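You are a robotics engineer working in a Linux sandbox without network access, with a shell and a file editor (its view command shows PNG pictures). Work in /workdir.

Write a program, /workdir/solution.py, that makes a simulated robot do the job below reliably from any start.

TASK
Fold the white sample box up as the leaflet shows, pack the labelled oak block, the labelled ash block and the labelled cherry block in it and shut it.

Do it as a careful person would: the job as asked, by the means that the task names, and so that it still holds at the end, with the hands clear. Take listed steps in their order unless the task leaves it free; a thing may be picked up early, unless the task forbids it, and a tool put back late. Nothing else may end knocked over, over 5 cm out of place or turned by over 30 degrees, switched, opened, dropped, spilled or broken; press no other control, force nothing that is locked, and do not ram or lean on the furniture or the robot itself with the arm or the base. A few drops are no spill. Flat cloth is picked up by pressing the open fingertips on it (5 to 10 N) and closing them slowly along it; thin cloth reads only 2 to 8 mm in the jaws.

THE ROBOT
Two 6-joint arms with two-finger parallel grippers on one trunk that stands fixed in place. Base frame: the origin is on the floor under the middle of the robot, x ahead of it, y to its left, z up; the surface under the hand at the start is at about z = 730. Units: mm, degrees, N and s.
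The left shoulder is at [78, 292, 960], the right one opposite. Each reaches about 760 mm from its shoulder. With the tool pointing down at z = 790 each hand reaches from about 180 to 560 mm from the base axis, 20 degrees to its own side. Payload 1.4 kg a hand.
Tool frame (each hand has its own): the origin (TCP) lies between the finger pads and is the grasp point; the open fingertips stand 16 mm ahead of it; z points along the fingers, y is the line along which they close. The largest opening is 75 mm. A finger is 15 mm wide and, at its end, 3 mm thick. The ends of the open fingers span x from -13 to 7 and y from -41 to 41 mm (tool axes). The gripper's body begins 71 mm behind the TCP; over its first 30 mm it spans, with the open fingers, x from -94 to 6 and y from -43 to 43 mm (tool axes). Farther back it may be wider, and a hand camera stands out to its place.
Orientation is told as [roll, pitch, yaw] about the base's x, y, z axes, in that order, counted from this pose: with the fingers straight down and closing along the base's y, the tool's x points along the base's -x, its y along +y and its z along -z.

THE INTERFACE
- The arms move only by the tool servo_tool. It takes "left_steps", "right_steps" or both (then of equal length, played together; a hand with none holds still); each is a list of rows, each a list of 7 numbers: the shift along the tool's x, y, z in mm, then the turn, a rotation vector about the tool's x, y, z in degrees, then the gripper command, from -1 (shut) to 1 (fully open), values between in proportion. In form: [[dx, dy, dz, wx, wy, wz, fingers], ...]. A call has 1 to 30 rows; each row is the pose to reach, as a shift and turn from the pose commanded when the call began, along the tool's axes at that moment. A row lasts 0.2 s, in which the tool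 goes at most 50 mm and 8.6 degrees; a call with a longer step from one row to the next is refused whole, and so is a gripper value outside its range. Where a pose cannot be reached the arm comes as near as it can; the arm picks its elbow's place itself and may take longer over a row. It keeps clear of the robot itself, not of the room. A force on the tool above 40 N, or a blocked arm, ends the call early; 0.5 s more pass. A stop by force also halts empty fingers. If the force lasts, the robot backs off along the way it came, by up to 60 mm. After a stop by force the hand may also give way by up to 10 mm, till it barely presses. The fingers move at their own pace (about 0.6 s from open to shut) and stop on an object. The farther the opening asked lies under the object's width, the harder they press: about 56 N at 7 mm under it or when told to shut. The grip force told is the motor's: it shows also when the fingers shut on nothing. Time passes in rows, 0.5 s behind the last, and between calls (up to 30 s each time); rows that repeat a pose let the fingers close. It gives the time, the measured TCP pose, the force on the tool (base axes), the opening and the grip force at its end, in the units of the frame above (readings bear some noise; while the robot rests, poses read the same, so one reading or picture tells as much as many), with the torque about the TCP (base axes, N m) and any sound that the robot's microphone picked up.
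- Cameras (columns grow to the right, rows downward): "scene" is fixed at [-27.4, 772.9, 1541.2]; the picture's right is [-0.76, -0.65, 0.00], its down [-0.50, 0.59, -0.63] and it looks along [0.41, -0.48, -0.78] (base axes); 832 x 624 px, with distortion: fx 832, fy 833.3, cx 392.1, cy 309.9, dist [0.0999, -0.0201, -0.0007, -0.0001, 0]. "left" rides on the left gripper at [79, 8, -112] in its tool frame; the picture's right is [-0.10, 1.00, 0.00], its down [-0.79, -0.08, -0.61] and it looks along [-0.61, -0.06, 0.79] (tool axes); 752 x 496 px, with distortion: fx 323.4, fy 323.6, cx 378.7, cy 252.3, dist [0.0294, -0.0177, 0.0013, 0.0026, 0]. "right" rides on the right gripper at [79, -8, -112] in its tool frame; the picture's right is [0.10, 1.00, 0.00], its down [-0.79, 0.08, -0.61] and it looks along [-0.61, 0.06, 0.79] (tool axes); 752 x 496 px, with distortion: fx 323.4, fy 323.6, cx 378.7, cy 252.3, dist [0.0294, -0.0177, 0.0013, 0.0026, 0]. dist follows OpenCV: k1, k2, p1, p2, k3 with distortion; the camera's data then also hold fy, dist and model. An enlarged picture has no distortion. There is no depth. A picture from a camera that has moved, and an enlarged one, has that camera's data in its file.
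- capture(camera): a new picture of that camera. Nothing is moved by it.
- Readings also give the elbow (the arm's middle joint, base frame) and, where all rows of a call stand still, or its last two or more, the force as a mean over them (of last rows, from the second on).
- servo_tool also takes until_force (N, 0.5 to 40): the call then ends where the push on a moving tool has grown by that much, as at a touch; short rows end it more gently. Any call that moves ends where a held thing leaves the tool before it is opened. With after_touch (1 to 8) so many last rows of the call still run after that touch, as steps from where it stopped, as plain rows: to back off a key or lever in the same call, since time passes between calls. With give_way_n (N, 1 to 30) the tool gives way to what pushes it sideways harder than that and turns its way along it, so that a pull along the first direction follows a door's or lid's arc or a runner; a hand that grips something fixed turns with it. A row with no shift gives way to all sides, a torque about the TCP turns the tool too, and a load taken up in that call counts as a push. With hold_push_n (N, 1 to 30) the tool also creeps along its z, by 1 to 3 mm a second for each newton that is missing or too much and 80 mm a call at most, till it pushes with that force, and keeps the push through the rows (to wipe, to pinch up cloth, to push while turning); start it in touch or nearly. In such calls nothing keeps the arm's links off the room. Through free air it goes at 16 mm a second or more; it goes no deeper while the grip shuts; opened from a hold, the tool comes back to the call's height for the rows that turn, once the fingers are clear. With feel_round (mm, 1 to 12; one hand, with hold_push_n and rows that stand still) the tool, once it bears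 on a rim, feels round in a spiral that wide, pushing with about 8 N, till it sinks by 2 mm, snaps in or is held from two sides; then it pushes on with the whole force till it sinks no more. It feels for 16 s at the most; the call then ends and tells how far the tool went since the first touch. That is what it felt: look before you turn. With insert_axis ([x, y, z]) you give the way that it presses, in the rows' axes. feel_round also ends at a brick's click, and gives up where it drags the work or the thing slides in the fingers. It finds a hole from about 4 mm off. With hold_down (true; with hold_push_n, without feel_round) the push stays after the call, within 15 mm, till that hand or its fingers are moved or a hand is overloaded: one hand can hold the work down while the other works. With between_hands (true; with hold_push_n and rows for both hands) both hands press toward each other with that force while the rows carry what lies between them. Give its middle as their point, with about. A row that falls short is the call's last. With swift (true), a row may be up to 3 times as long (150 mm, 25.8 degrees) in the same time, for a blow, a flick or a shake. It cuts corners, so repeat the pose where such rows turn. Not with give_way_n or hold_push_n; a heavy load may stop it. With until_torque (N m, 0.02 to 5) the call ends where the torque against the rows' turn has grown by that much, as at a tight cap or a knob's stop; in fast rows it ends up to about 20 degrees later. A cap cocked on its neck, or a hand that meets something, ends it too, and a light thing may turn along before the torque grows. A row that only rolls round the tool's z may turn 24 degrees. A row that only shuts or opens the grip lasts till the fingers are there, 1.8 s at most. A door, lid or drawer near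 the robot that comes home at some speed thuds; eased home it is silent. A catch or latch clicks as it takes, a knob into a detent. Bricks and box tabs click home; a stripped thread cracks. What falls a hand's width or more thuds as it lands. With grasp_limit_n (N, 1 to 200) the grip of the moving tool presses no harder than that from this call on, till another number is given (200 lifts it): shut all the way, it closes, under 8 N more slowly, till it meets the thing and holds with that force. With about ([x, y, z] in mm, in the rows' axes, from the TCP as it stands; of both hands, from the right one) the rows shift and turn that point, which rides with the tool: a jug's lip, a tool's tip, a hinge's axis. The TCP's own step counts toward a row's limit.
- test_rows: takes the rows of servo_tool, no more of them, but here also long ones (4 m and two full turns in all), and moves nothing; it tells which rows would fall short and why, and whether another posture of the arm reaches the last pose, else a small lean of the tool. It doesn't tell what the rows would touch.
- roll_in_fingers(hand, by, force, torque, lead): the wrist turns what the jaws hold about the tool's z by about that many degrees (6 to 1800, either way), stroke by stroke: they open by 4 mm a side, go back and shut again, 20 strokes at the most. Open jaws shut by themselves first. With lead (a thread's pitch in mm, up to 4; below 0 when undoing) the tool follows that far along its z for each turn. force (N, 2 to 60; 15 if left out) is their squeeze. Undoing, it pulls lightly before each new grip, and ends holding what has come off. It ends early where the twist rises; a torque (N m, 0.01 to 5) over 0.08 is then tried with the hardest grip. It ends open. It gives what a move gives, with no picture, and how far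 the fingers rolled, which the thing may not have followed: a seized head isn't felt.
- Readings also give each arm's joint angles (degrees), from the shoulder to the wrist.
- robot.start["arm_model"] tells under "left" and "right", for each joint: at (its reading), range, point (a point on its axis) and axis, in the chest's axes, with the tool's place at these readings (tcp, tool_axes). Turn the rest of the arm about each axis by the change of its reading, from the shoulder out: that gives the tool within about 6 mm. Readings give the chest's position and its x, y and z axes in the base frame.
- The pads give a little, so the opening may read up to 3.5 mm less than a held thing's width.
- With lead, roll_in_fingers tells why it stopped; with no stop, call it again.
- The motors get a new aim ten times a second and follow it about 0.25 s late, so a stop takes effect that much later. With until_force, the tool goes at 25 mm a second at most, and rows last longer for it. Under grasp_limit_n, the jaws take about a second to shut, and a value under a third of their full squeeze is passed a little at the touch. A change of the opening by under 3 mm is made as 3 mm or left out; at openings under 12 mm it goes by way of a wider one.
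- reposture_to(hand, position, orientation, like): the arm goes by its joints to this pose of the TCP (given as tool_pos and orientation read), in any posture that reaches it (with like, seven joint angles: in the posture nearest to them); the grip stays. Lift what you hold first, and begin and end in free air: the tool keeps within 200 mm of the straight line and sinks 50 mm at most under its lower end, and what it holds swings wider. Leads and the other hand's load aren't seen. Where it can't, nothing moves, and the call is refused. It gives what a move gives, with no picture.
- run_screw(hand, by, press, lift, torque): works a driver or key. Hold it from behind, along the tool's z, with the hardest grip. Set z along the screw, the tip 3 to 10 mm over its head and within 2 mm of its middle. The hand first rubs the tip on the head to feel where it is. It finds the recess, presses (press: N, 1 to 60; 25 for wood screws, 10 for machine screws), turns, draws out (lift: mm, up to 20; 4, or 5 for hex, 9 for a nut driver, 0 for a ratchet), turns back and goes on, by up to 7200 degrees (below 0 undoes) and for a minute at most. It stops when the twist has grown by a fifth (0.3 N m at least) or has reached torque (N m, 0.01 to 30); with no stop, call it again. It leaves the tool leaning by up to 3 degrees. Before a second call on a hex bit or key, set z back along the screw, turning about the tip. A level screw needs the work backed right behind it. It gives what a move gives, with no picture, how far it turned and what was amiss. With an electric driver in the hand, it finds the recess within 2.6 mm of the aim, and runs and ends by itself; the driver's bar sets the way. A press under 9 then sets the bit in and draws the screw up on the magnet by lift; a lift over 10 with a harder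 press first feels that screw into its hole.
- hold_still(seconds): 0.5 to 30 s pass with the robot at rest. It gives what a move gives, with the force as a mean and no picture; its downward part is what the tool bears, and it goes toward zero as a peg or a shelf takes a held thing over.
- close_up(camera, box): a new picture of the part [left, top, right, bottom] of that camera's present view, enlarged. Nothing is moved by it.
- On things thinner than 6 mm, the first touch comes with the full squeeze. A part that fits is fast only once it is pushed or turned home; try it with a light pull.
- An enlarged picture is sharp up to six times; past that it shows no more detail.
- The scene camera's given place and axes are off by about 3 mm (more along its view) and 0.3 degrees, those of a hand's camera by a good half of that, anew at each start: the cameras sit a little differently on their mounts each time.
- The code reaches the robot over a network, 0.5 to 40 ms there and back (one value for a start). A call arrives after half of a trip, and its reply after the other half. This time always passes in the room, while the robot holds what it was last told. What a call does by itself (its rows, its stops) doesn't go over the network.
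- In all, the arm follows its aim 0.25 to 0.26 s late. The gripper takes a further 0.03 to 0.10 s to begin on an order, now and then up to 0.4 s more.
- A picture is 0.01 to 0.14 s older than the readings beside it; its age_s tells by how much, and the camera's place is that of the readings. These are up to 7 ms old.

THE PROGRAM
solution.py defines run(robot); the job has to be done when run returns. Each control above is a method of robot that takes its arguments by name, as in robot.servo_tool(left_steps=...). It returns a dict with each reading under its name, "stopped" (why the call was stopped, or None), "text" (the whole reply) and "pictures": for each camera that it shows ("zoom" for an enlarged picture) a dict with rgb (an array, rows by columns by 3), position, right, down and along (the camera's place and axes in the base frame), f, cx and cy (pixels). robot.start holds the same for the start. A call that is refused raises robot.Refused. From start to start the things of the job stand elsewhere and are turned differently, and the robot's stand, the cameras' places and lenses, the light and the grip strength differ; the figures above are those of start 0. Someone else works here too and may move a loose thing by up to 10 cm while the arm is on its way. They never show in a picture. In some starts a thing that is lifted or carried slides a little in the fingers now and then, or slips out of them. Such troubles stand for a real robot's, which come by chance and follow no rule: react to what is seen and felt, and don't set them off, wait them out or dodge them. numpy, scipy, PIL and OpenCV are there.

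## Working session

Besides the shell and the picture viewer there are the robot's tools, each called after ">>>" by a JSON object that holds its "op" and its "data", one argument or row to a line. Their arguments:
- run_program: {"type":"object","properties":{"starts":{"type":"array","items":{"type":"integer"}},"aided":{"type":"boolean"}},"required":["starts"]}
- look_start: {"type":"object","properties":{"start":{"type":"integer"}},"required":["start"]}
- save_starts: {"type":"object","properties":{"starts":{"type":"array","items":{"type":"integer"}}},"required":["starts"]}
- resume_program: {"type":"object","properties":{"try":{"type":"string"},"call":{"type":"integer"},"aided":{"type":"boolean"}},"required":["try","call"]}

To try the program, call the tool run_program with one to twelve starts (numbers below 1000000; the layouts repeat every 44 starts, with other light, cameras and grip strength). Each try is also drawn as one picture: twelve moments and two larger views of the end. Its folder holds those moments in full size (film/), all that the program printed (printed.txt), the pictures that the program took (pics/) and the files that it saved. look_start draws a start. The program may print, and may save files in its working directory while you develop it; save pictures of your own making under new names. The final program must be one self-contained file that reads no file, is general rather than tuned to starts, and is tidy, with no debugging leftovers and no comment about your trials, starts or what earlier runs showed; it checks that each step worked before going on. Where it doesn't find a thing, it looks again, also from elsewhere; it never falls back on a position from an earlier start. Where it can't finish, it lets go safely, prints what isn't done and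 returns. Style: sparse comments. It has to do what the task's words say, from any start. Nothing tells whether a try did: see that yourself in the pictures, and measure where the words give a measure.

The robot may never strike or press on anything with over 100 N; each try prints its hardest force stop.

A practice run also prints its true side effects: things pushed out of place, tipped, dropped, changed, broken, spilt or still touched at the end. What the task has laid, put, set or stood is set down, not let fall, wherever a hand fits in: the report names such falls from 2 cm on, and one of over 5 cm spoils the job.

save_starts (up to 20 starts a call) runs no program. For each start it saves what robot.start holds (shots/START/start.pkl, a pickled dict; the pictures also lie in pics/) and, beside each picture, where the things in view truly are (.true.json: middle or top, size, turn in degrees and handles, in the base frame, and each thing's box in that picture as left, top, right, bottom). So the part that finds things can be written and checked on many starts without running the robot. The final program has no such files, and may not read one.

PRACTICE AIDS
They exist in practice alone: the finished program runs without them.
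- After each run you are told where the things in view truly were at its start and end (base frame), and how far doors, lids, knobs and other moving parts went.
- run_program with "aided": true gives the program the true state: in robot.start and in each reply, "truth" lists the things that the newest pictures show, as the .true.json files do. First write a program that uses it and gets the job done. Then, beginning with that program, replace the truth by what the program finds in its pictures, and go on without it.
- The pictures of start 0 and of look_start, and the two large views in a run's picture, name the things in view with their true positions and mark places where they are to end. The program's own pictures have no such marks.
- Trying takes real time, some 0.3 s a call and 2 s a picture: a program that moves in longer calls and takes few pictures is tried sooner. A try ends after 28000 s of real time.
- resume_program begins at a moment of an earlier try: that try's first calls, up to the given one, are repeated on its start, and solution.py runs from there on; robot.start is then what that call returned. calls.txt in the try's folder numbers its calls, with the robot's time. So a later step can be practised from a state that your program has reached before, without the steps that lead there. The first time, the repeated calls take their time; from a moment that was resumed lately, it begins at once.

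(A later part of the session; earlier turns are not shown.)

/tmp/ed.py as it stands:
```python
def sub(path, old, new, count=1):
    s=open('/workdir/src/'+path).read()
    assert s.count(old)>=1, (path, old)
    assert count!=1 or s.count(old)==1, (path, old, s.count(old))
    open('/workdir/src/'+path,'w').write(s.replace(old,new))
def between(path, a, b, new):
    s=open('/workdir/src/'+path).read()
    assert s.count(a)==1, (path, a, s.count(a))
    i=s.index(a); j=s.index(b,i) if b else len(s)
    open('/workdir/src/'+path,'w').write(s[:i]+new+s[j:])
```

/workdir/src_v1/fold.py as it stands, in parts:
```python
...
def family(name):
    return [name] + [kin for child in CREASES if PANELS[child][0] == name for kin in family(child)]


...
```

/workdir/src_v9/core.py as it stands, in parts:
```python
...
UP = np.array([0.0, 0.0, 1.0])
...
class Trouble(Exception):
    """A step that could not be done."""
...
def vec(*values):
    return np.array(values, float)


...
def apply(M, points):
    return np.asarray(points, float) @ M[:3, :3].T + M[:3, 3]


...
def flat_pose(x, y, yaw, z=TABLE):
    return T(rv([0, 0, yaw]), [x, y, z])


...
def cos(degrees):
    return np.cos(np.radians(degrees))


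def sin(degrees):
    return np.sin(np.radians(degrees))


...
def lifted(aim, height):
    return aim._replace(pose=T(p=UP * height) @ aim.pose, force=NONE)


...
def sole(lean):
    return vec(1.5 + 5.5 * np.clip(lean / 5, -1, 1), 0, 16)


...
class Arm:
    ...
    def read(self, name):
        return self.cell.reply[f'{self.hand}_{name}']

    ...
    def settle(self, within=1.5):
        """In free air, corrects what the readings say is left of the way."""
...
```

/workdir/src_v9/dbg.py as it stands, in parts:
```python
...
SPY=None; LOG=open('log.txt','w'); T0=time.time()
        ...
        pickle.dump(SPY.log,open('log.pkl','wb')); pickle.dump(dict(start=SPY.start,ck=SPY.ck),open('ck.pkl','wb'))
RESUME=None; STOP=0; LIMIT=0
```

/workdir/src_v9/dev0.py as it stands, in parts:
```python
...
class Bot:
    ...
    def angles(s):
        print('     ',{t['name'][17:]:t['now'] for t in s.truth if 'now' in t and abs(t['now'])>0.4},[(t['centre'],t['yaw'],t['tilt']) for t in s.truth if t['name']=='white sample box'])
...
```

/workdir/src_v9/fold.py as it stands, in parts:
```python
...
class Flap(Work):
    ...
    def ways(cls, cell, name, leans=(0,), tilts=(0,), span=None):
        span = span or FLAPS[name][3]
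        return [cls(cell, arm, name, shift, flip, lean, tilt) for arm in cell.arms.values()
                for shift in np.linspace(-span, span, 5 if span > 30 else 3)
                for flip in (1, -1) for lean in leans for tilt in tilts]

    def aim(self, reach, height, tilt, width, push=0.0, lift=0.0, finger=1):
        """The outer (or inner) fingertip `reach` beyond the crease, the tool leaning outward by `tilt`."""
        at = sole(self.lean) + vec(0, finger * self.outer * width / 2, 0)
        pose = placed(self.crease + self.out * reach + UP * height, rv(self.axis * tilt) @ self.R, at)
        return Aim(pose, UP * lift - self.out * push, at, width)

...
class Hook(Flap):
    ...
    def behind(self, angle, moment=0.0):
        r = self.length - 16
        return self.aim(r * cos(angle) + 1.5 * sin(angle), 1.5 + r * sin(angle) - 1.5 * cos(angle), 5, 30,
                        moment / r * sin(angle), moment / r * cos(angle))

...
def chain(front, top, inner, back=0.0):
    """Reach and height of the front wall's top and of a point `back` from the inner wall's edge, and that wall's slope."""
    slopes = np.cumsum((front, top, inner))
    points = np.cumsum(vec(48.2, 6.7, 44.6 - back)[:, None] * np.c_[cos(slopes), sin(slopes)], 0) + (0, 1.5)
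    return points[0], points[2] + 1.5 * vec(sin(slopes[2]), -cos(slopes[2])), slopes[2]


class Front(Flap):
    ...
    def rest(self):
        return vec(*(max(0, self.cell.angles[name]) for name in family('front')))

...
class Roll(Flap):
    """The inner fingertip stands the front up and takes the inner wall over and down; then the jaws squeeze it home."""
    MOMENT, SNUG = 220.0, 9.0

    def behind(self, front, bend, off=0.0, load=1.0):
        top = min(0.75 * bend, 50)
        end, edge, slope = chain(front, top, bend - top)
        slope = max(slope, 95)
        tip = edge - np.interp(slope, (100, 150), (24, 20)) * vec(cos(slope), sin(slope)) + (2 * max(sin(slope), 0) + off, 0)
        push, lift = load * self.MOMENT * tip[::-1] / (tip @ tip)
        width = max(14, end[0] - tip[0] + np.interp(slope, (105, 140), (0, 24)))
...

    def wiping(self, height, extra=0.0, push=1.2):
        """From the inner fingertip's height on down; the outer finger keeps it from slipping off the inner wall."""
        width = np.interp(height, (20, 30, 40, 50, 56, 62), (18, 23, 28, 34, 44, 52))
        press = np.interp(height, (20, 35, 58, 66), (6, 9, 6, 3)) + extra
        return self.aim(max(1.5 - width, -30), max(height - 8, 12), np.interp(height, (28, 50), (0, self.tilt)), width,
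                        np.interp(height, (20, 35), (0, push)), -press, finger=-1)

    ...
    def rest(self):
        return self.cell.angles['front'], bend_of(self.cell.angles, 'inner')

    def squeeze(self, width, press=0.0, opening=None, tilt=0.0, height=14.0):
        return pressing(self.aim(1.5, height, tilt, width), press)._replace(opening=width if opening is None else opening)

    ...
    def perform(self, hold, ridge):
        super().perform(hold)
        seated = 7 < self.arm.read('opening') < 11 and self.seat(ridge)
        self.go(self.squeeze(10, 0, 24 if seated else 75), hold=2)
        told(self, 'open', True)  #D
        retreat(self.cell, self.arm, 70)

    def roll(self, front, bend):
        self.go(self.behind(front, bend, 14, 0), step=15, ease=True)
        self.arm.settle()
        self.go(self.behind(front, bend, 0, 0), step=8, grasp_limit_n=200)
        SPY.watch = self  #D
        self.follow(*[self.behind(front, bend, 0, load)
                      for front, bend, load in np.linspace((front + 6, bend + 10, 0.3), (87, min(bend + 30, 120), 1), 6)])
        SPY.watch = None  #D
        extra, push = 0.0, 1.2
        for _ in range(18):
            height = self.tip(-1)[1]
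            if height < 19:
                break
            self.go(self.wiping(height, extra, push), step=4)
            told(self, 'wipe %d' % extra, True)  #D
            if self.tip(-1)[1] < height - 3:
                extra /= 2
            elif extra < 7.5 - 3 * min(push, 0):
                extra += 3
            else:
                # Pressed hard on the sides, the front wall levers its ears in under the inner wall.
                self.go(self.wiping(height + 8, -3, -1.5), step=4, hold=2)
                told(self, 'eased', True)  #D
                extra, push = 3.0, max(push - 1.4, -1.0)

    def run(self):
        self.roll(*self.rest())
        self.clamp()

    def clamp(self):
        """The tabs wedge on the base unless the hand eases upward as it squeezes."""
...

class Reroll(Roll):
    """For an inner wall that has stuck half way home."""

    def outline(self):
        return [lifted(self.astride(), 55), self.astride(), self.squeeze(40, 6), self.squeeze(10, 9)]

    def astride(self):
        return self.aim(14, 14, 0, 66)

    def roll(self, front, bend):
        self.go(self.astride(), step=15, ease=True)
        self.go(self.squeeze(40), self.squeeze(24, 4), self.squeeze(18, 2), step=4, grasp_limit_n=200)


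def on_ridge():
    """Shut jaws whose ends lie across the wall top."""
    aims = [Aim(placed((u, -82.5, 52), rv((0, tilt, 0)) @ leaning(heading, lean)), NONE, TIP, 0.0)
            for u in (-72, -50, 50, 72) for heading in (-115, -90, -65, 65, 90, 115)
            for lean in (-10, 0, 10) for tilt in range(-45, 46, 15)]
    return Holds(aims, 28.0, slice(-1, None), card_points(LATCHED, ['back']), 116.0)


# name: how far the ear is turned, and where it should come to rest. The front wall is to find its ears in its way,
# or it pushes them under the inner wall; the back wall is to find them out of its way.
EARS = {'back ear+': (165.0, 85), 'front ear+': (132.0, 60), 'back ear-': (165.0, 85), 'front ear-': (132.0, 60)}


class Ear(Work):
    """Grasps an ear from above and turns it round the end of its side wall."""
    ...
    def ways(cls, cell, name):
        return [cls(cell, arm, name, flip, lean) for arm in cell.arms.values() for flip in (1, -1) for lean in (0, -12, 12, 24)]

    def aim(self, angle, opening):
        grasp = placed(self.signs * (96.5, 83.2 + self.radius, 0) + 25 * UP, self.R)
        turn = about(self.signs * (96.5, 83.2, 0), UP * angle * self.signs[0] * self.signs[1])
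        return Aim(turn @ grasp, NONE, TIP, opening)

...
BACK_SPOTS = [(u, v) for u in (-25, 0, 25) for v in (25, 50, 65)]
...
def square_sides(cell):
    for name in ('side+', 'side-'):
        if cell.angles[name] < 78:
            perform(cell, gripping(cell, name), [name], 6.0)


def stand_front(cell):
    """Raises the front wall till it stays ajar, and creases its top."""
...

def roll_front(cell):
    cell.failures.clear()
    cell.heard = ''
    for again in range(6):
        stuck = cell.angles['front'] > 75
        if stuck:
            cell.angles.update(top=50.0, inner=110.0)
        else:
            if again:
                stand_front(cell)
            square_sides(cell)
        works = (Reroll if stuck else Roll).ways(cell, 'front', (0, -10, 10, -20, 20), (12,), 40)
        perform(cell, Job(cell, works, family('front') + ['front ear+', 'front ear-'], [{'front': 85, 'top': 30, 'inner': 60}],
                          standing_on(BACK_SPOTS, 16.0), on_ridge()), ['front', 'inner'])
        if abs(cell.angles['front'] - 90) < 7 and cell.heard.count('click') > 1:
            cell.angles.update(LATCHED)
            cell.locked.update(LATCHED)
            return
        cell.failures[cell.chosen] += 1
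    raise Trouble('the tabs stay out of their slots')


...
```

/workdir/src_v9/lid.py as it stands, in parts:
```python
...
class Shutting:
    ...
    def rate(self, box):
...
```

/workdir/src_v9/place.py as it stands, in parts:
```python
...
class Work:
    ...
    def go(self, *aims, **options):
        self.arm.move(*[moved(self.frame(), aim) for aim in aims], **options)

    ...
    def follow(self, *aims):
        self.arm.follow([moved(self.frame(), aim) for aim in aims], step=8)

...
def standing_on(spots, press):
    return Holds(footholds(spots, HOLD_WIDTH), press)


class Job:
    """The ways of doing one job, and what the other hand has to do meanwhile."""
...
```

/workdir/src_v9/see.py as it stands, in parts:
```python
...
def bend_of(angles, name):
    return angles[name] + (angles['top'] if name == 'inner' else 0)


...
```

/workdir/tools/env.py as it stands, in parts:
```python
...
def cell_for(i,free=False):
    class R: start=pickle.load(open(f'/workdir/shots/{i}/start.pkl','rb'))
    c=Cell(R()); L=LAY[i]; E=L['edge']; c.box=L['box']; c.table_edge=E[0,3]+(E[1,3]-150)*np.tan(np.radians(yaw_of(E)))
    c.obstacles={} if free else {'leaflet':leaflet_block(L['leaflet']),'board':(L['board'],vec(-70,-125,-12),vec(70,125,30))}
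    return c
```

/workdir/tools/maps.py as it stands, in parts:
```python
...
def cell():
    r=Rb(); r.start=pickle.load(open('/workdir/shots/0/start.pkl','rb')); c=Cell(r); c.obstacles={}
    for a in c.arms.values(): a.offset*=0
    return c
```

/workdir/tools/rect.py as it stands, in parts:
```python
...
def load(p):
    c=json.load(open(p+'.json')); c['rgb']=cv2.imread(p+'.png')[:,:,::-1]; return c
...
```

```bash
cd /workdir; python3 - <<'E'
exec(open('/workdir/tools/ed.py').read())
sub('fold.py','''    def roll(self, front, bend):
        self.go(self.behind(front, bend, 14, 0), step=15, ease=True)''','''    def stand_up(self, front, bend):
        self.go(self.behind(front, bend, 14, 0), step=15, ease=True)''')
sub('fold.py','''        SPY.watch = None  #D
        extra, push = 0.0, 1.2
        for _ in range(18):
            height = self.tip(-1)[1]
''','''        SPY.watch = None  #D

    def wipe(self):
        extra, push = 0.0, self.PUSH
        for _ in range(18):
            height = self.tip(-1)[1]
            sabotage(height)  #D
''')
sub('fold.py','''        self.roll(*self.rest())
        self.clamp()
''','''        self.stand_up(*self.rest())
        self.wipe()
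        self.clamp()
        sabotage(0.0)  #D
''')
sub('fold.py','MOMENT, SNUG = 220.0, 9.0','MOMENT, SNUG, PUSH = 220.0, 9.0, 1.2')
sub('fold.py','def wiping(self, height, extra=0.0, push=1.2):','def wiping(self, height, extra=0.0, push=PUSH):')
between('fold.py','class Reroll(Roll):','def on_ridge','''class Reroll(Roll):
    """For an inner wall that stays bent over: the outer pad stands the front up, and props it during the wipe."""
    PUSH, STEEP = 3.6, 24.0

    def propping(self, front, load, gap=0.0, bite=14.0, tilt=12.0, width=72.0):
        slant = np.clip(90 - front, 0, tilt)
        tip = np.maximum(chain(front, 0, 0)[0] + (1.5 + gap, 0) - bite * vec(sin(slant), cos(slant)), (-9, 3))
        push, lift = load * self.MOMENT * tip[::-1] / (tip @ tip)
        return self.aim(*tip, tilt, width, push, lift)

    def atop(self, width):
        return self.propping(89, 0.9, 0, 10, self.STEEP, width)

    def outline(self):
        start = self.propping(self.rest()[0], 0, 13)
        return [lifted(start, 62), start, self.atop(72), self.wiping(35, 4), self.squeeze(10, 9)]

    def stand_up(self, front, bend):
        self.go(self.propping(front, 0, 13), step=15, ease=True, grasp_limit_n=200)
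        self.arm.settle()
        self.go(self.propping(front, 0), step=8)
        SPY.watch = self  #D
        self.follow(*[self.propping(*state) for state in np.linspace((front + 4, 0.25), (88, 0.9), 6)],
                    *map(self.atop, (72, 54, 36)))
        SPY.watch = None  #D


''')
between('fold.py','def roll_front(cell):','        if abs(cell.angles[\'front\'] - 90) < 7','''def roll_front(cell):
    cell.failures.clear()
    cell.heard = ''
    for _ in range(6):
        trust(cell)  #D
        if sum(cell.angles[name] for name in family('front')) < 45:
            stand_front(cell)
        if cell.angles['front'] < 75:
            square_sides(cell)
        trust(cell)  #D
        kind = Reroll if cell.angles['front'] > 75 or bend_of(cell.angles, 'inner') > 85 else Roll
        perform(cell, Job(cell, kind.ways(cell, 'front', (0, -10, 10, -20, 20), (12,), 40),
                          family('front') + ['front ear+', 'front ear-'], [{'front': 85, 'top': 30, 'inner': 60}],
                          standing_on(BACK_SPOTS, 16.0), on_ridge()), ['front', 'inner'])
''')
s=open('/workdir/src/dbg.py').read()
s=s.replace("RESUME=None; STOP=0; LIMIT=0","""RESUME=None; STOP=0; LIMIT=0; ABORTS={}; TRUST=False
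def sabotage(height):
    if not ABORTS or getattr(SPY.cell,'spoilt',0): return
    p=np.array(SPY.start['left_tool_pos']); k=min(ABORTS,key=lambda k:np.abs(p-k).sum())
    if height<ABORTS[k]: SPY.cell.spoilt=1; raise Trouble('ABORT at %.0f'%height)
def trust(c):
    if TRUST and SPY.aided and c.failures: c.angles.update({n:SPY.ang[n] for n in family('front')})""")
open('/workdir/src/dbg.py','w').write(s)
E
sed -n 82,232p src/place.py | grep -n "" | sed -n 50,92p; cat tools/fakes.sh; python3 - <<'E'
import pickle
for i in (4,0,5,11): print(i,pickle.load(open(f'/workdir/shots/{i}/start.pkl','rb'))['left_tool_pos'])
for r in ('091_start72','092_start49'): print(r,pickle.load(open(f'/workdir/runs/{r}/ck.pkl','rb'))['start']['left_tool_pos'])
print(pickle.load(open(f'/workdir/shots/28/start.pkl','rb'))['left_tool_pos'])
E
```

```text
50:class Job:
51:    """The ways of doing one job, and what the other hand has to do meanwhile."""
52:
53:    def __init__(self, cell, works, moving=(), sweep=(), *holds):
54:        self.cell, self.works, self.holds = cell, works, holds
55:        self.outlines = {arm: stacked([aim for work in works if work.arm is arm for aim in work.outline()])
56:                         for arm in {work.arm for work in works}}
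57:        self.still = card_points(cell.angles, [name for name in PANELS if name not in moving])
58:        self.swept = np.concatenate([self.still] + [card_points({**cell.angles, **angles}, moving) for angles in sweep])
59:
60:    def rate_works(self, box):
61:        rated = []
62:        for arm, outline in self.outlines.items():
63:            works = [work for work in self.works if work.arm is arm]
64:            aims = moved(box, outline)
65:            margin, led, lead = loaded(self.cell, arm, aims)
66:            centres = balls(arm, aims.pose, aims.opening)
67:            margin = np.minimum(margin, (125 - lead) / 2).reshape(len(works), -1).min(1)
68:            for work, m, own, ahead in zip(works, margin, np.split(centres, len(works)), np.split(led, len(works))):
69:                if m > 0:
70:                    m = min(m, 3 * apart(own, apply(box, self.still)).min() + 10)
71:                rated.append((capped(m) - work.cost - work.blame(), work, own, ahead))
72:        return sorted(rated, key=lambda item: -item[0])
73:
74:    def rate(self, box, only=None):
75:        best, reachable = Choice(-99.0, None, ()), {}
76:        for score, work, own, ahead in self.rate_works(box)[:16]:
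77:            if score <= best.score or only not in (None, work):
78:                continue
79:            other, chosen = self.cell.other(work.arm), []
80:            for holds in self.holds:
81:                if (holds, other) not in reachable:
82:                    reachable[holds, other] = holds.reachable(self.cell, box, other)
83:                card = apply(box, self.swept if holds.card is None else holds.card)
84:                score, hold = holds.best(reachable[holds, other], work, own, ahead, card, score, best.score)
85:                if hold is None:
86:                    break
87:                chosen.append(hold)
88:            else:
89:                best = Choice(score, work, chosen)
90:        return best
91:
92:
#!/bin/bash
# offline dry run of the given layouts on two CPUs
cd /workdir; export OMP_NUM_THREADS=1 OPENBLAS_NUM_THREADS=1; L=("$@"); A=(); B=(); for i in "${!L[@]}"; do (( i % 2 )) && B+=(${L[$i]}) || A+=(${L[$i]}); done
python3 tools/fake.py ${A[@]} > /tmp/fa.txt 2>&1 & python3 tools/fake.py ${B[@]} > /tmp/fb.txt 2>&1; wait
cat /tmp/fa.txt /tmp/fb.txt | sed 's/The box is folded.*/OK/; s/Not done: \([a-z]* [a-z]* [a-z]*\).*(/\1 (/' | sort -n | tr '\n' ';'
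4 [327.9, 228.9, 969.6]
0 [286.7, 175.8, 993.8]
5 [269.2, 39.5, 995.2]
11 [356.9, 174.1, 943.3]
091_start72 [314.7, 113.9, 982.7]
092_start49 [269.3, 38.1, 986.5]
[316.0, 110.1, 944.5]
```

```bash
cd /workdir; sed -i "s/np.abs(p-k).sum())/np.abs(p[:2]-k).sum())/" src/dbg.py; tools/mk.sh; cat > /tmp/t.py <<'E'
exec(open('/workdir/tools/env.py').read())
for lay,pose in ((7,(446,96,-36)),(8,(365,150,27)),(4,(350,150,20)),(11,(380,120,-10))):
  for f,t,i in ((25,55,55),(50,50,45),(90,60,100)):
    c=cell_for(lay); c.box=flat_pose(*pose); c.angles.update({'side+':82,'side-':82,'front ear+':75,'front ear-':75,'back ear+':88,'back ear-':88,'front':f,'top':t,'inner':i})
    out=[]
    for kind in (Roll,Reroll):
        job=Job(c, kind.ways(c, 'front', (0, -10, 10, -20, 20), (12,), 40), family('front') + ['front ear+', 'front ear-'], [{'front': 85, 'top': 30, 'inner': 60}], standing_on(BACK_SPOTS, 16.0), on_ridge())
        ch=job.rate(c.box); out+=[round(ch.score), ch.work and ch.work.key[2:]]
    print(lay,pose,f,t+i,*out)
w=ch.work
for a in [w.propping(25,0,13),w.propping(25,0),w.propping(55,.5),w.propping(88,.9),w.atop(72),w.atop(54),w.atop(36),w.wiping(55,0,3.6),w.wiping(45,0,3.6)]:
    print([((apply(a.pose,sole(w.lean)+vec(0,s*w.outer*a.opening/2,0))-w.crease)@np.c_[w.out,UP]).round(1) for s in (1,-1)],a.force)
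E
python3 /tmp/t.py; python3 - <<'E'
import pickle
lv={7:46,8:0.5,9:32,10:0.5,11:46,12:32,19:0.5,20:46,23:32,30:0.5,33:52,4:-1}
print({tuple(pickle.load(open(f'/workdir/shots/{i}/start.pkl','rb'))['left_tool_pos'][:2]):v for i,v in lv.items()})
E
```

```text
7 (446, 96, -36) 25 110 3 (np.float64(40.0), 1, 0, 12) 3 (np.float64(40.0), 1, 0, 12)
7 (446, 96, -36) 50 95 3 (np.float64(40.0), 1, 0, 12) 3 (np.float64(40.0), 1, 0, 12)
7 (446, 96, -36) 90 160 3 (np.float64(40.0), 1, 0, 12) 3 (np.float64(40.0), 1, 0, 12)
8 (365, 150, 27) 25 110 18 (np.float64(-40.0), 1, 20, 12) 17 (np.float64(-40.0), 1, 20, 12)
8 (365, 150, 27) 50 95 18 (np.float64(-40.0), 1, 20, 12) 17 (np.float64(-40.0), 1, 20, 12)
8 (365, 150, 27) 90 160 2 (np.float64(-20.0), 1, 20, 12) 18 (np.float64(-40.0), 1, 20, 12)
4 (350, 150, 20) 25 110 -5 (np.float64(0.0), 1, 20, 12) -5 (np.float64(0.0), 1, 20, 12)
4 (350, 150, 20) 50 95 2 (np.float64(-20.0), 1, 20, 12) -5 (np.float64(0.0), 1, 20, 12)
4 (350, 150, 20) 90 160 -2 (np.float64(-40.0), 1, 10, 12) -2 (np.float64(-40.0), 1, 10, 12)
11 (380, 120, -10) 25 110 -17 (np.float64(40.0), 1, 0, 12) -17 (np.float64(40.0), 1, 0, 12)
11 (380, 120, -10) 50 95 -17 (np.float64(40.0), 1, 0, 12) -17 (np.float64(40.0), 1, 0, 12)
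11 (380, 120, -10) 90 160 -17 (np.float64(40.0), 1, 0, 12) -17 (np.float64(40.0), 1, 0, 12)
[array([55.3,  8.2]), array([-15.2,  23.1])] [0. 0. 0.]
[array([42.3,  8.2]), array([-28.2,  23.1])] [0. 0. 0.]
[array([26.2, 27.3]), array([-44.2,  42.3])] [0.  2.1 2. ]
[array([ 2.7, 35.7]), array([-67.7,  50.6])] [0.  5.5 0.4]
[array([ 2.2, 39.7]), array([-63.6,  69. ])] [0.  5.  0.3]
[array([ 2.2, 39.7]), array([-47.2,  61.7])] [0.  5.  0.3]
[array([ 2.2, 39.7]), array([-30.7,  54.3])] [0.  5.  0.3]
[array([11.4, 38.2]), array([-30.,  47.])] [-0.   3.6 -6.4]
[array([ 1.1, 32. ]), array([-29.5,  37. ])] [-0.   3.6 -7.7]
{(318.7, 108.2): 46, (279.1, 180.9): 0.5, (275.7, 0.2): 32, (268.9, 58.3): 0.5, (356.9, 174.1): 46, (273.5, 29.9): 32, (327.9, 60.7): 0.5, (300.1, 153.0): 46, (324.3, 92.5): 32, (259.7, 83.4): 0.5, (332.0, 211.4): 52, (327.9, 228.9): -1}
```

```bash
cd /workdir; python3 - <<'E'
exec(open('/workdir/tools/ed.py').read())
sub('fold.py','''    def outline(self):
        start = self.propping(''','''    def wiping(self, height, *loads):
        return super().wiping(min(height, 48), *loads)

    def outline(self):
        start = self.propping(''')
E
tools/mk.sh 'TRUST=True; LIMIT=1900; ABORTS={(318.7, 108.2): 46, (279.1, 180.9): 0.5, (275.7, 0.2): 32, (268.9, 58.3): 0.5, (356.9, 174.1): 46, (273.5, 29.9): 32, (327.9, 60.7): 0.5, (300.1, 153.0): 46, (324.3, 92.5): 32, (259.7, 83.4): 0.5, (332.0, 211.4): 52, (327.9, 228.9): -1}'; timeout 500 tools/fakes.sh 7 8; echo
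```

```text
                           ~~~^^^^^^^^;                           ~~~^^^^^^^^;                          ~^^^^^^^^^^^^^^;                          ~^^^^^^^^^^^^^^;    for i in sys.argv[1:]: one(int(i));    for i in sys.argv[1:]: one(int(i));    pb,db=G['pack_block'],G['drag_block'];    pb,db=G['pack_block'],G['drag_block'];  File "/workdir/tools/fake.py", line 28, in one;  File "/workdir/tools/fake.py", line 28, in one;  File "/workdir/tools/fake.py", line 45, in <module>;  File "/workdir/tools/fake.py", line 45, in <module>;KeyError: 'drag_block';KeyError: 'drag_block';Traceback (most recent call last):;Traceback (most recent call last):;
```

```bash
cd /workdir; sed -n 20,45p tools/fake.py | cut -c1-260
```

```text
        E=L['edge']; c.box=L['box']; c.table_edge=E[0,3]+(E[1,3]-150)*np.tan(np.radians(g.yaw_of(E)))
        c.obstacles={'leaflet':g.leaflet_block(L['leaflet']),'board':(L['board'],g.vec(-70,-125,-12),g.vec(70,125,30))}; g.note('edge',round(c.table_edge),'leaflet',L['leaflet'][:2,3])
    def check(c,*w):
        shown={n for x in w for n in g.family(x)}
        for a in c.arms.values(): g.go_look(c,a,c.card(above=-9)[:-1:6],focus=c.card(shown or g.PANELS,-9)[:-1:3])
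    def scout(c,a,spot,earlier=(),radius=130):
        ring=np.arange(0,360,20); g.go_look(c,a,spot+radius*np.c_[g.cos(ring),g.sin(ring),0*ring],earlier,(280,420),(0,28))
        return [g.Block(n,p,1) for n,p in blocks.items() if g.lid_slope(c)<170 and np.linalg.norm((p[:3,3]-spot)[:2])<radius+60]
    pb,db=G['pack_block'],G['drag_block']
    def pack_block(c,a,b,way,grasp): R.thick=41; pb(c,a,b,way,grasp); R.thick=2.4; blocks[b.name]=way[-1]
    def drag_block(c,a,b,o):
        db(c,a,b,o); d=g.apply(a.goal(),g.TIP)-b.pose[:3,3]; d[2]=0; blocks[b.name]=g.T(p=d)@b.pose; g.note('dragged',d,a.goal()[:3,2])
    G.update(check=check,glance=lambda c,a:0,peek=lambda *a:0,scout=scout,sight_block=lambda *a:np.eye(4),pack_block=pack_block,drag_block=drag_block); G['STEPS'][0]=('find',survey)
    def wrap(cls,f):
        r=G[cls].run
        def run(w):
            R.thick=(48 if getattr(w,'name','')=='inner' else 64) if cls=='Pinch' else 8 if cls=='Roll' else 2.4; r(w); R.thick=2.4; f(w,w.cell.angles)
        G[cls].run=run
    def roll(w,A): A.update(G['LATCHED']); w.cell.heard='click, click'
    wrap('Raise',lambda w,A:A.update(front=42.,top=3.,inner=14.)); wrap('Crease',lambda w,A:A.update(front=38.,top=28.,inner=13.)); wrap('Roll',roll); wrap('Pinch',lambda w,A:A.update({w.name:6. if A[w.name]<3 else 14.})); wrap('Hook',lambda w,A:A.update({w.na
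    wrap('Tilt',lambda w,A:A.update({w.name:82.})); wrap('Nip',lambda w,A:A.update({w.name:60.})); wrap('Ear',lambda w,A:A.update({w.name:.62*(w.over-12)})); wrap('Lift',lambda w,A:A.update(back=25.,lid=11.)); wrap('Push',lambda w,A:A.update(G['lid_angles'](18
    lp=G['LidWork'].perform
    def lperf(w,h): R.thick=9; lp(w,h)
    G['LidWork'].perform=lperf
    print(i,end=' '); G['run'](R()); sys.stdout.flush()
for i in sys.argv[1:]: one(int(i))
```

>>> {"op": "run_program", "data": {
  "starts": [2204,51,52,53,54,55,56,63,64,67,74,77],
  "aided": true
}}

```text
start 2204: the program ran to its end; ended at 2118 s after 1241 calls; force stops 0; side effects: none; picture: runs/097_start2204/film.png
truly, at the start (base frame, mm): white sample box middle [402.0, 246.0, 731.0], turned 16.0 degrees; labelled oak block middle [376.0, -82.0, 751.0], turned -114.0 degrees; white sample box inside top [401.0, 248.0, 733.0], turned 16.0 degrees; labelled ash block middle [449.0, -115.0, 751.0], turned -114.0 degrees; labelled cherry block middle [522.0, -148.0, 751.0], turned -114.0 degrees; white sample box left front ear middle [316.0, 105.0, 731.0], turned to -0.0 degrees (shut 90.0, open 0.0); white sample box left side middle [286.0, 213.0, 731.0], turned to 0.0 degrees (shut 90.0, open 0.0); white sample box front wall middle [432.0, 140.0, 731.0], turned to -0.0 degrees (shut 90.0, open 0.0); white sample box wall top middle [439.0, 113.0, 731.0], turned to -0.0 degrees (shut 90.0, open 0.0); white sample box inner wall middle [447.0, 87.0, 731.0], turned to -0.0 degrees (shut 90.0, open 0.0); white sample box left back ear middle [256.0, 319.0, 731.0], turned to 0.0 degrees (shut 90.0, open 0.0); white sample box back wall middle [372.0, 353.0, 731.0], turned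 to -0.0 degrees (shut 90.0, open 0.0); white sample box right front ear middle [548.0, 171.0, 731.0], turned to -0.0 degrees (shut 90.0, open 0.0); white sample box right side middle [518.0, 279.0, 731.0], turned to 0.0 degrees (shut 90.0, open 0.0); white sample box left lid wing middle [236.0, 427.0, 731.0], turned to 0.0 degrees (shut 90.0, open 0.0); white sample box right back ear middle [488.0, 385.0, 731.0], turned to 0.0 degrees (shut 90.0, open 0.0)
truly, at the end (base frame, mm): white sample box middle [368.0, 88.0, 731.0], turned -18.0 degrees; white sample box left back ear middle [328.0, 189.0, 756.0], turned to 91.4 degrees (shut 90.0, open 0.0); white sample box back wall middle [395.0, 170.0, 756.0], turned to 90.5 degrees (shut 90.0, open 0.0); white sample box left lid wing middle [280.0, 120.0, 757.0], turned to 87.8 degrees (shut 90.0, open 0.0); white sample box left side middle [276.0, 119.0, 756.0], turned to 89.5 degrees (shut 90.0, open 0.0); white sample box lid middle [369.0, 93.0, 776.0], turned to 92.2 degrees (shut 90.0, open 0.0); box leaflet middle [683.0, 392.0, 863.0], turned -84.0 degrees; order board middle [448.0, -122.0, 736.0], turned -112.0 degrees; white sample box right lid wing middle [456.0, 61.0, 757.0], turned to 87.8 degrees (shut 90.0, open 0.0); white sample box right side middle [459.0, 58.0, 756.0], turned to 89.8 degrees (shut 90.0, open 0.0); white sample box wall top middle [341.0, 9.0, 780.0], turned to 88.5 degrees (shut 90.0, open 0.0)
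truly, parts that move: white sample box left front ear turns from 90 (shut) to 0 (open) degrees: -0 at the start, -8.4 to 131 on the way, 89.6 at the end; white sample box left side turns from 90 (shut) to 0 (open) degrees: 0 at the start, 0 to 140.1 on the way, 89.5 at the end; white sample box front wall turns from 90 (shut) to 0 (open) degrees: -0 at the start, -1 to 91.4 on the way, 89.4 at the end; white sample box wall top turns from 90 (shut) to 0 (open) degrees: -0 at the start, -1.7 to 91.6 on the way, 88.5 at the end; white sample box inner wall turns from 90 (shut) to 0 (open) degrees: -0 at the start, -0 to 110.2 on the way, 90.6 at the end; white sample box left back ear turns from 90 (shut) to 0 (open) degrees: 0 at the start, -8.7 to 163.8 on the way, 91.4 at the end; white sample box back wall turns from 90 (shut) to 0 (open) degrees: -0 at the start, -1.5 to 90.6 on the way, 90.5 at the end; white sample box right front ear turns from 90 (shut) to 0 (open) degrees: -0 at the start, -16.2 to 128.1 on the way, 89.6 at the end
The box is folded, packed and shut.

start 51: the program ran to its end; ended at 2992 s after 1518 calls; force stops 1, the hardest at 42 N; side effects: sample board was pushed out of place; picture: runs/097_start51/film.png
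truly, at the start (base frame, mm): white sample box middle [324.0, 151.0, 731.0], turned -16.0 degrees; labelled oak block middle [379.0, -186.0, 751.0], turned 135.0 degrees; white sample box inside top [324.0, 153.0, 733.0], turned -16.0 degrees; labelled ash block middle [322.0, -242.0, 751.0], turned 135.0 degrees; labelled cherry block middle [265.0, -298.0, 751.0], turned 135.0 degrees; white sample box front wall middle [294.0, 45.0, 731.0], turned to -0.0 degrees (shut 90.0, open 0.0); white sample box wall top middle [286.0, 18.0, 731.0], turned to -0.0 degrees (shut 90.0, open 0.0); white sample box inner wall middle [279.0, -8.0, 731.0], turned to 0.0 degrees (shut 90.0, open 0.0); white sample box right front ear middle [409.0, 10.0, 731.0], turned to -0.0 degrees (shut 90.0, open 0.0); white sample box right side middle [440.0, 118.0, 731.0], turned to 0.0 degrees (shut 90.0, open 0.0); white sample box left front ear middle [177.0, 76.0, 731.0], turned to -0.0 degrees (shut 90.0, open 0.0); white sample box left side middle [208.0, 184.0, 731.0], turned to 0.0 degrees (shut 90.0, open 0.0); order board middle [322.0, -242.0, 736.0], turned 135.0 degrees; white sample box back wall middle [354.0, 258.0, 731.0], turned to -0.0 degrees (shut 90.0, open 0.0); white sample box right back ear middle [470.0, 224.0, 731.0], turned to 0.0 degrees (shut 90.0, open 0.0); white sample box left back ear middle [238.0, 290.0, 731.0], turned to 0.0 degrees (shut 90.0, open 0.0)
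truly, at the end (base frame, mm): white sample box middle [345.0, 28.0, 731.0], turned -24.0 degrees; order board middle [291.0, -334.0, 736.0], turned 138.0 degrees; white sample box left back ear middle [314.0, 129.0, 755.0], turned to 95.9 degrees (shut 90.0, open 0.0); white sample box back wall middle [380.0, 108.0, 756.0], turned to 88.2 degrees (shut 90.0, open 0.0); white sample box wall top middle [311.0, -48.0, 780.0], turned to 74.6 degrees (shut 90.0, open 0.0); white sample box left lid wing middle [261.0, 68.0, 764.0], turned to 88.2 degrees (shut 90.0, open 0.0); white sample box left side middle [257.0, 66.0, 756.0], turned to 91.2 degrees (shut 90.0, open 0.0); white sample box lid middle [347.0, 34.0, 782.0], turned to 89.8 degrees (shut 90.0, open 0.0); white sample box front wall middle [310.0, -51.0, 756.0], turned to 89.6 degrees (shut 90.0, open 0.0); white sample box inner wall middle [313.0, -45.0, 758.0], turned to 104.2 degrees (shut 90.0, open 0.0); white sample box lid flap middle [316.0, -38.0, 766.0], turned to 101.4 degrees (shut 90.0, open 0.0); box leaflet middle [660.0, 183.0, 863.0], turned -102.0 degrees
truly, parts that move: white sample box front wall turns from 90 (shut) to 0 (open) degrees: -0 at the start, -1.7 to 91.8 on the way, 89.6 at the end; white sample box wall top turns from 90 (shut) to 0 (open) degrees: -0 at the start, -0.3 to 89.8 on the way, 74.6 at the end; white sample box inner wall turns from 90 (shut) to 0 (open) degrees: 0 at the start, 0 to 121.8 on the way, 104.2 at the end; white sample box right front ear turns from 90 (shut) to 0 (open) degrees: -0 at the start, -14.9 to 128.5 on the way, 89.6 at the end; white sample box right side turns from 90 (shut) to 0 (open) degrees: 0 at the start, 0 to 143.2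 on the way, 89.2 at the end; white sample box left front ear turns from 90 (shut) to 0 (open) degrees: -0 at the start, -9.3 to 131.4 on the way, 89.9 at the end; white sample box left side turns from 90 (shut) to 0 (open) degrees: 0 at the start, 0 to 140.5 on the way, 91.2 at the end; white sample box back wall turns from 90 (shut) to 0 (open) degrees: -0 at the start, -1.5 to 90.6 on the way, 88.2 at the end
The box is folded, packed and shut.

start 52: the program ran to its end; ended at 2187 s after 1232 calls; force stops 1, the hardest at 40 N; side effects: none; picture: runs/097_start52/film.png
truly, at the start (base frame, mm): white sample box middle [311.0, 240.0, 731.0], turned 4.0 degrees; labelled oak block middle [283.0, -43.0, 751.0], turned -160.0 degrees; white sample box inside top [311.0, 242.0, 733.0], turned 4.0 degrees; labelled ash block middle [309.0, -119.0, 751.0], turned -160.0 degrees; labelled cherry block middle [336.0, -194.0, 751.0], turned -160.0 degrees; order board middle [309.0, -119.0, 736.0], turned -160.0 degrees; white sample box inner wall middle [322.0, 75.0, 731.0], turned to -0.0 degrees (shut 90.0, open 0.0); white sample box wall top middle [320.0, 102.0, 731.0], turned to -0.0 degrees (shut 90.0, open 0.0); white sample box front wall middle [318.0, 129.0, 731.0], turned to -0.0 degrees (shut 90.0, open 0.0); white sample box left side middle [190.0, 232.0, 731.0], turned to 0.0 degrees (shut 90.0, open 0.0); white sample box left front ear middle [198.0, 120.0, 731.0], turned to -0.0 degrees (shut 90.0, open 0.0); white sample box back wall middle [304.0, 350.0, 731.0], turned to -0.0 degrees (shut 90.0, open 0.0); white sample box right side middle [431.0, 248.0, 731.0], turned to 0.0 degrees (shut 90.0, open 0.0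); white sample box right front ear middle [439.0, 136.0, 731.0], turned to -0.0 degrees (shut 90.0, open 0.0); white sample box left back ear middle [183.0, 342.0, 731.0], turned to 0.0 degrees (shut 90.0, open 0.0); white sample box right back ear middle [424.0, 358.0, 731.0], turned to 0.0 degrees (shut 90.0, open 0.0)
truly, at the end (base frame, mm): white sample box middle [341.0, 129.0, 731.0], turned -13.0 degrees; white sample box left back ear middle [291.0, 224.0, 756.0], turned to 92.0 degrees (shut 90.0, open 0.0); white sample box back wall middle [360.0, 213.0, 756.0], turned to 89.2 degrees (shut 90.0, open 0.0); white sample box lid middle [342.0, 134.0, 776.0], turned to 93.5 degrees (shut 90.0, open 0.0); white sample box left lid wing middle [251.0, 152.0, 757.0], turned to 87.8 degrees (shut 90.0, open 0.0); white sample box left side middle [247.0, 150.0, 756.0], turned to 89.7 degrees (shut 90.0, open 0.0); order board middle [309.0, -128.0, 736.0], turned -161.0 degrees; white sample box right lid wing middle [432.0, 112.0, 757.0], turned to 87.8 degrees (shut 90.0, open 0.0); white sample box right side middle [435.0, 108.0, 756.0], turned to 89.7 degrees (shut 90.0, open 0.0); box leaflet middle [666.0, 255.0, 863.0], turned -94.0 degrees; white sample box wall top middle [323.0, 47.0, 780.0], turned to 89.4 degrees (shut 90.0, open 0.0); white sample box lid flap middle [326.0, 60.0, 753.0], turned to 102.8 degrees (shut 90.0, open 0.0); white sample box left front ear middle [257.0, 62.0, 756.0], turned to 89.6 degrees (shut 90.0, open 0.0); white sample box inner wall middle [324.0, 51.0, 756.0], turned to 89.8 degrees (shut 90.0, open 0.0); white sample box front wall middle [322.0, 44.0, 756.0], turned to 89.4 degrees (shut 90.0, open 0.0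)
truly, parts that move: white sample box inner wall turns from 90 (shut) to 0 (open) degrees: -0 at the start, -0 to 107.4 on the way, 89.8 at the end; white sample box wall top turns from 90 (shut) to 0 (open) degrees: -0 at the start, -2.1 to 94.5 on the way, 89.4 at the end; white sample box front wall turns from 90 (shut) to 0 (open) degrees: -0 at the start, -2.2 to 91.3 on the way, 89.4 at the end; white sample box left side turns from 90 (shut) to 0 (open) degrees: 0 at the start, 0 to 141.4 on the way, 89.7 at the end; white sample box left front ear turns from 90 (shut) to 0 (open) degrees: -0 at the start, -11.1 to 131.3 on the way, 89.6 at the end; white sample box back wall turns from 90 (shut) to 0 (open) degrees: -0 at the start, -1.4 to 90.6 on the way, 89.2 at the end; white sample box right side turns from 90 (shut) to 0 (open) degrees: 0 at the start, 0 to 143.2 on the way, 89.7 at the end; white sample box right front ear turns from 90 (shut) to 0 (open) degrees: -0 at the start, -15 to 128.4 on the way, 89.6 at the end
The box is folded, packed and shut.

start 53: the program ran to its end; ended at 1889 s after 1164 calls; force stops 2, the hardest at 40 N; side effects: none; picture: runs/097_start53/film.png
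truly, at the start (base frame, mm): white sample box middle [383.0, 70.0, 731.0], turned -33.0 degrees; labelled oak block middle [385.0, -399.0, 751.0], turned 14.0 degrees; white sample box inside top [384.0, 71.0, 733.0], turned -33.0 degrees; labelled ash block middle [366.0, -321.0, 751.0], turned 14.0 degrees; labelled cherry block middle [347.0, -243.0, 751.0], turned 14.0 degrees; white sample box left front ear middle [221.0, 40.0, 731.0], turned to -0.0 degrees (shut 90.0, open 0.0); white sample box front wall middle [323.0, -24.0, 731.0], turned to -0.0 degrees (shut 90.0, open 0.0); white sample box wall top middle [308.0, -47.0, 731.0], turned to -0.0 degrees (shut 90.0, open 0.0); white sample box left side middle [282.0, 135.0, 731.0], turned to 0.0 degrees (shut 90.0, open 0.0); white sample box inner wall middle [294.0, -69.0, 731.0], turned to 0.0 degrees (shut 90.0, open 0.0); white sample box right front ear middle [424.0, -90.0, 731.0], turned to -0.0 degrees (shut 90.0, open 0.0); white sample box left back ear middle [342.0, 227.0, 731.0], turned to 0.0 degrees (shut 90.0, open 0.0); order board middle [366.0, -321.0, 736.0], turned 14.0 degrees; white sample box back wall middle [443.0, 163.0, 731.0], turned to -0.0 degrees (shut 90.0, open 0.0); white sample box right side middle [485.0, 4.0, 731.0], turned to 0.0 degrees (shut 90.0, open 0.0); white sample box right back ear middle [544.0, 97.0, 731.0], turned to 0.0 degrees (shut 90.0, open 0.0)
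truly, at the end (base frame, mm): order board middle [366.0, -321.0, 736.0], turned 14.0 degrees; white sample box left back ear middle [383.0, 135.0, 756.0], turned to 93.1 degrees (shut 90.0, open 0.0); white sample box back wall middle [452.0, 123.0, 756.0], turned to 90.5 degrees (shut 90.0, open 0.0); white sample box left lid wing middle [342.0, 63.0, 757.0], turned to 87.8 degrees (shut 90.0, open 0.0); white sample box left side middle [337.0, 62.0, 756.0], turned to 89.6 degrees (shut 90.0, open 0.0); white sample box wall top middle [411.0, -42.0, 780.0], turned to 80.2 degrees (shut 90.0, open 0.0); white sample box lid middle [432.0, 43.0, 776.0], turned to 92.2 degrees (shut 90.0, open 0.0); white sample box front wall middle [410.0, -46.0, 756.0], turned to 89.5 degrees (shut 90.0, open 0.0)
truly, parts that move: white sample box left front ear turns from 90 (shut) to 0 (open) degrees: -0 at the start, -10.3 to 131.4 on the way, 89.6 at the end; white sample box front wall turns from 90 (shut) to 0 (open) degrees: -0 at the start, -1.2 to 91.8 on the way, 89.5 at the end; white sample box wall top turns from 90 (shut) to 0 (open) degrees: -0 at the start, -1 to 97.5 on the way, 80.2 at the end; white sample box left side turns from 90 (shut) to 0 (open) degrees: 0 at the start, 0 to 141 on the way, 89.6 at the end; white sample box inner wall turns from 90 (shut) to 0 (open) degrees: 0 at the start, 0 to 106.7 on the way, 98.8 at the end; white sample box right front ear turns from 90 (shut) to 0 (open) degrees: -0 at the start, -12.2 to 131.7 on the way, 89.6 at the end; white sample box left back ear turns from 90 (shut) to 0 (open) degrees: 0 at the start, -10.6 to 164 on the way, 93.1 at the end; white sample box back wall turns from 90 (shut) to 0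 (open) degrees: -0 at the start, -1.4 to 90.6 on the way, 90.5 at the end
The box is folded, packed and shut.

start 54: the program ran to its end; ended at 1888 s after 1150 calls; force stops 0; side effects: none; picture: runs/097_start54/film.png
truly, at the start (base frame, mm): white sample box middle [338.0, 111.0, 731.0], turned 10.0 degrees; labelled oak block middle [480.0, -332.0, 751.0], turned -15.0 degrees; white sample box inside top [338.0, 112.0, 733.0], turned 10.0 degrees; labelled ash block middle [500.0, -255.0, 751.0], turned -15.0 degrees; labelled cherry block middle [521.0, -177.0, 751.0], turned -15.0 degrees; white sample box left side middle [219.0, 91.0, 731.0], turned to 0.0 degrees (shut 90.0, open 0.0); white sample box left front ear middle [238.0, -20.0, 731.0], turned to -0.0 degrees (shut 90.0, open 0.0); white sample box front wall middle [357.0, 2.0, 731.0], turned to -0.0 degrees (shut 90.0, open 0.0); white sample box left back ear middle [201.0, 199.0, 731.0], turned to 0.0 degrees (shut 90.0, open 0.0); white sample box wall top middle [361.0, -25.0, 731.0], turned to -0.0 degrees (shut 90.0, open 0.0); white sample box back wall middle [320.0, 220.0, 731.0], turned to -0.0 degrees (shut 90.0, open 0.0); white sample box inner wall middle [366.0, -52.0, 731.0], turned to 0.0 degrees (shut 90.0, open 0.0); white sample box right side middle [457.0, 131.0, 731.0], turned to 0.0 degrees (shut 90.0, open 0.0); white sample box right front ear middle [476.0, 20.0, 731.0], turned to -0.0 degrees (shut 90.0, open 0.0); white sample box right back ear middle [439.0, 239.0, 731.0], turned to 0.0 degrees (shut 90.0, open 0.0); white sample box left lid wing middle [193.0, 309.0, 731.0], turned to 0.0 degrees (shut 90.0, open 0.0)
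truly, at the end (base frame, mm): order board middle [500.0, -255.0, 736.0], turned -15.0 degrees; white sample box left back ear middle [389.0, 135.0, 756.0], turned to 92.4 degrees (shut 90.0, open 0.0); white sample box back wall middle [458.0, 124.0, 756.0], turned to 90.6 degrees (shut 90.0, open 0.0); white sample box wall top middle [422.0, -42.0, 780.0], turned to 90.3 degrees (shut 90.0, open 0.0); white sample box left lid wing middle [350.0, 62.0, 757.0], turned to 87.8 degrees (shut 90.0, open 0.0); white sample box left side middle [345.0, 60.0, 756.0], turned to 89.6 degrees (shut 90.0, open 0.0); white sample box front wall middle [421.0, -45.0, 756.0], turned to 89.4 degrees (shut 90.0, open 0.0); white sample box lid middle [441.0, 44.0, 776.0], turned to 92.1 degrees (shut 90.0, open 0.0); white sample box inner wall middle [423.0, -38.0, 756.0], turned to 88.8 degrees (shut 90.0, open 0.0)
truly, parts that move: white sample box left side turns from 90 (shut) to 0 (open) degrees: 0 at the start, 0 to 140.8 on the way, 89.6 at the end; white sample box left front ear turns from 90 (shut) to 0 (open) degrees: -0 at the start, -9.8 to 130.7 on the way, 89.6 at the end; white sample box front wall turns from 90 (shut) to 0 (open) degrees: -0 at the start, -1.8 to 92.2 on the way, 89.4 at the end; white sample box left back ear turns from 90 (shut) to 0 (open) degrees: 0 at the start, -10.1 to 164.1 on the way, 92.4 at the end; white sample box wall top turns from 90 (shut) to 0 (open) degrees: -0 at the start, -0.4 to 95.6 on the way, 90.3 at the end; white sample box back wall turns from 90 (shut) to 0 (open) degrees: -0 at the start, -1.8 to 90.6 on the way, 90.6 at the end; white sample box inner wall turns from 90 (shut) to 0 (open) degrees: 0 at the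 start, 0 to 104.8 on the way, 88.8 at the end; white sample box right side turns from 90 (shut) to 0 (open) degrees: 0 at the start, 0 to 142.1 on the way, 89.6 at the end
The box is folded, packed and shut.

start 55: the program ran to its end; ended at 2009 s after 1235 calls; force stops 0; side effects: none; picture: runs/097_start55/film.png
truly, at the start (base frame, mm): white sample box middle [392.0, 182.0, 731.0], turned -3.0 degrees; labelled oak block middle [292.0, -133.0, 751.0], turned -157.0 degrees; white sample box inside top [392.0, 184.0, 733.0], turned -3.0 degrees; labelled ash block middle [323.0, -207.0, 751.0], turned -157.0 degrees; labelled cherry block middle [354.0, -280.0, 751.0], turned -157.0 degrees; white sample box left front ear middle [265.0, 77.0, 731.0], turned to -0.0 degrees (shut 90.0, open 0.0); white sample box front wall middle [385.0, 72.0, 731.0], turned to -0.0 degrees (shut 90.0, open 0.0); order board middle [323.0, -207.0, 736.0], turned -157.0 degrees; white sample box wall top middle [384.0, 44.0, 731.0], turned to -0.0 degrees (shut 90.0, open 0.0); white sample box inner wall middle [382.0, 18.0, 731.0], turned to 0.0 degrees (shut 90.0, open 0.0); white sample box left side middle [271.0, 189.0, 731.0], turned to 0.0 degrees (shut 90.0, open 0.0); white sample box right front ear middle [506.0, 63.0, 731.0], turned to -0.0 degrees (shut 90.0, open 0.0); white sample box right side middle [512.0, 175.0, 731.0], turned to 0.0 degrees (shut 90.0, open 0.0); white sample box left back ear middle [278.0, 299.0, 731.0], turned to 0.0 degrees (shut 90.0, open 0.0); white sample box back wall middle [398.0, 293.0, 731.0], turned to -0.0 degrees (shut 90.0, open 0.0); white sample box right back ear middle [518.0, 286.0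, 731.0], turned to 0.0 degrees (shut 90.0, open 0.0)
truly, at the end (base frame, mm): order board middle [323.0, -207.0, 736.0], turned -157.0 degrees; white sample box left back ear middle [308.0, 180.0, 756.0], turned to 92.1 degrees (shut 90.0, open 0.0); white sample box back wall middle [378.0, 181.0, 756.0], turned to 90.6 degrees (shut 90.0, open 0.0); white sample box lid middle [374.0, 100.0, 776.0], turned to 92.1 degrees (shut 90.0, open 0.0); white sample box left lid wing middle [281.0, 102.0, 757.0], turned to 87.8 degrees (shut 90.0, open 0.0); white sample box left side middle [277.0, 100.0, 756.0], turned to 89.6 degrees (shut 90.0, open 0.0); green t-shirt middle [545.0, 255.0, 693.0], its own corners (two of the hem, then the upper outer ends) [[178.0, 6.0, 693.0], [178.0, 504.0, 693.0], [728.0, 617.0, 692.0], [727.0, -107.0, 692.0]], the middle of its top edge [858.0, 255.0, 693.0], 100% lying open; white sample box right side middle [470.0, 91.0, 756.0], turned to 89.7 degrees (shut 90.0, open 0.0)
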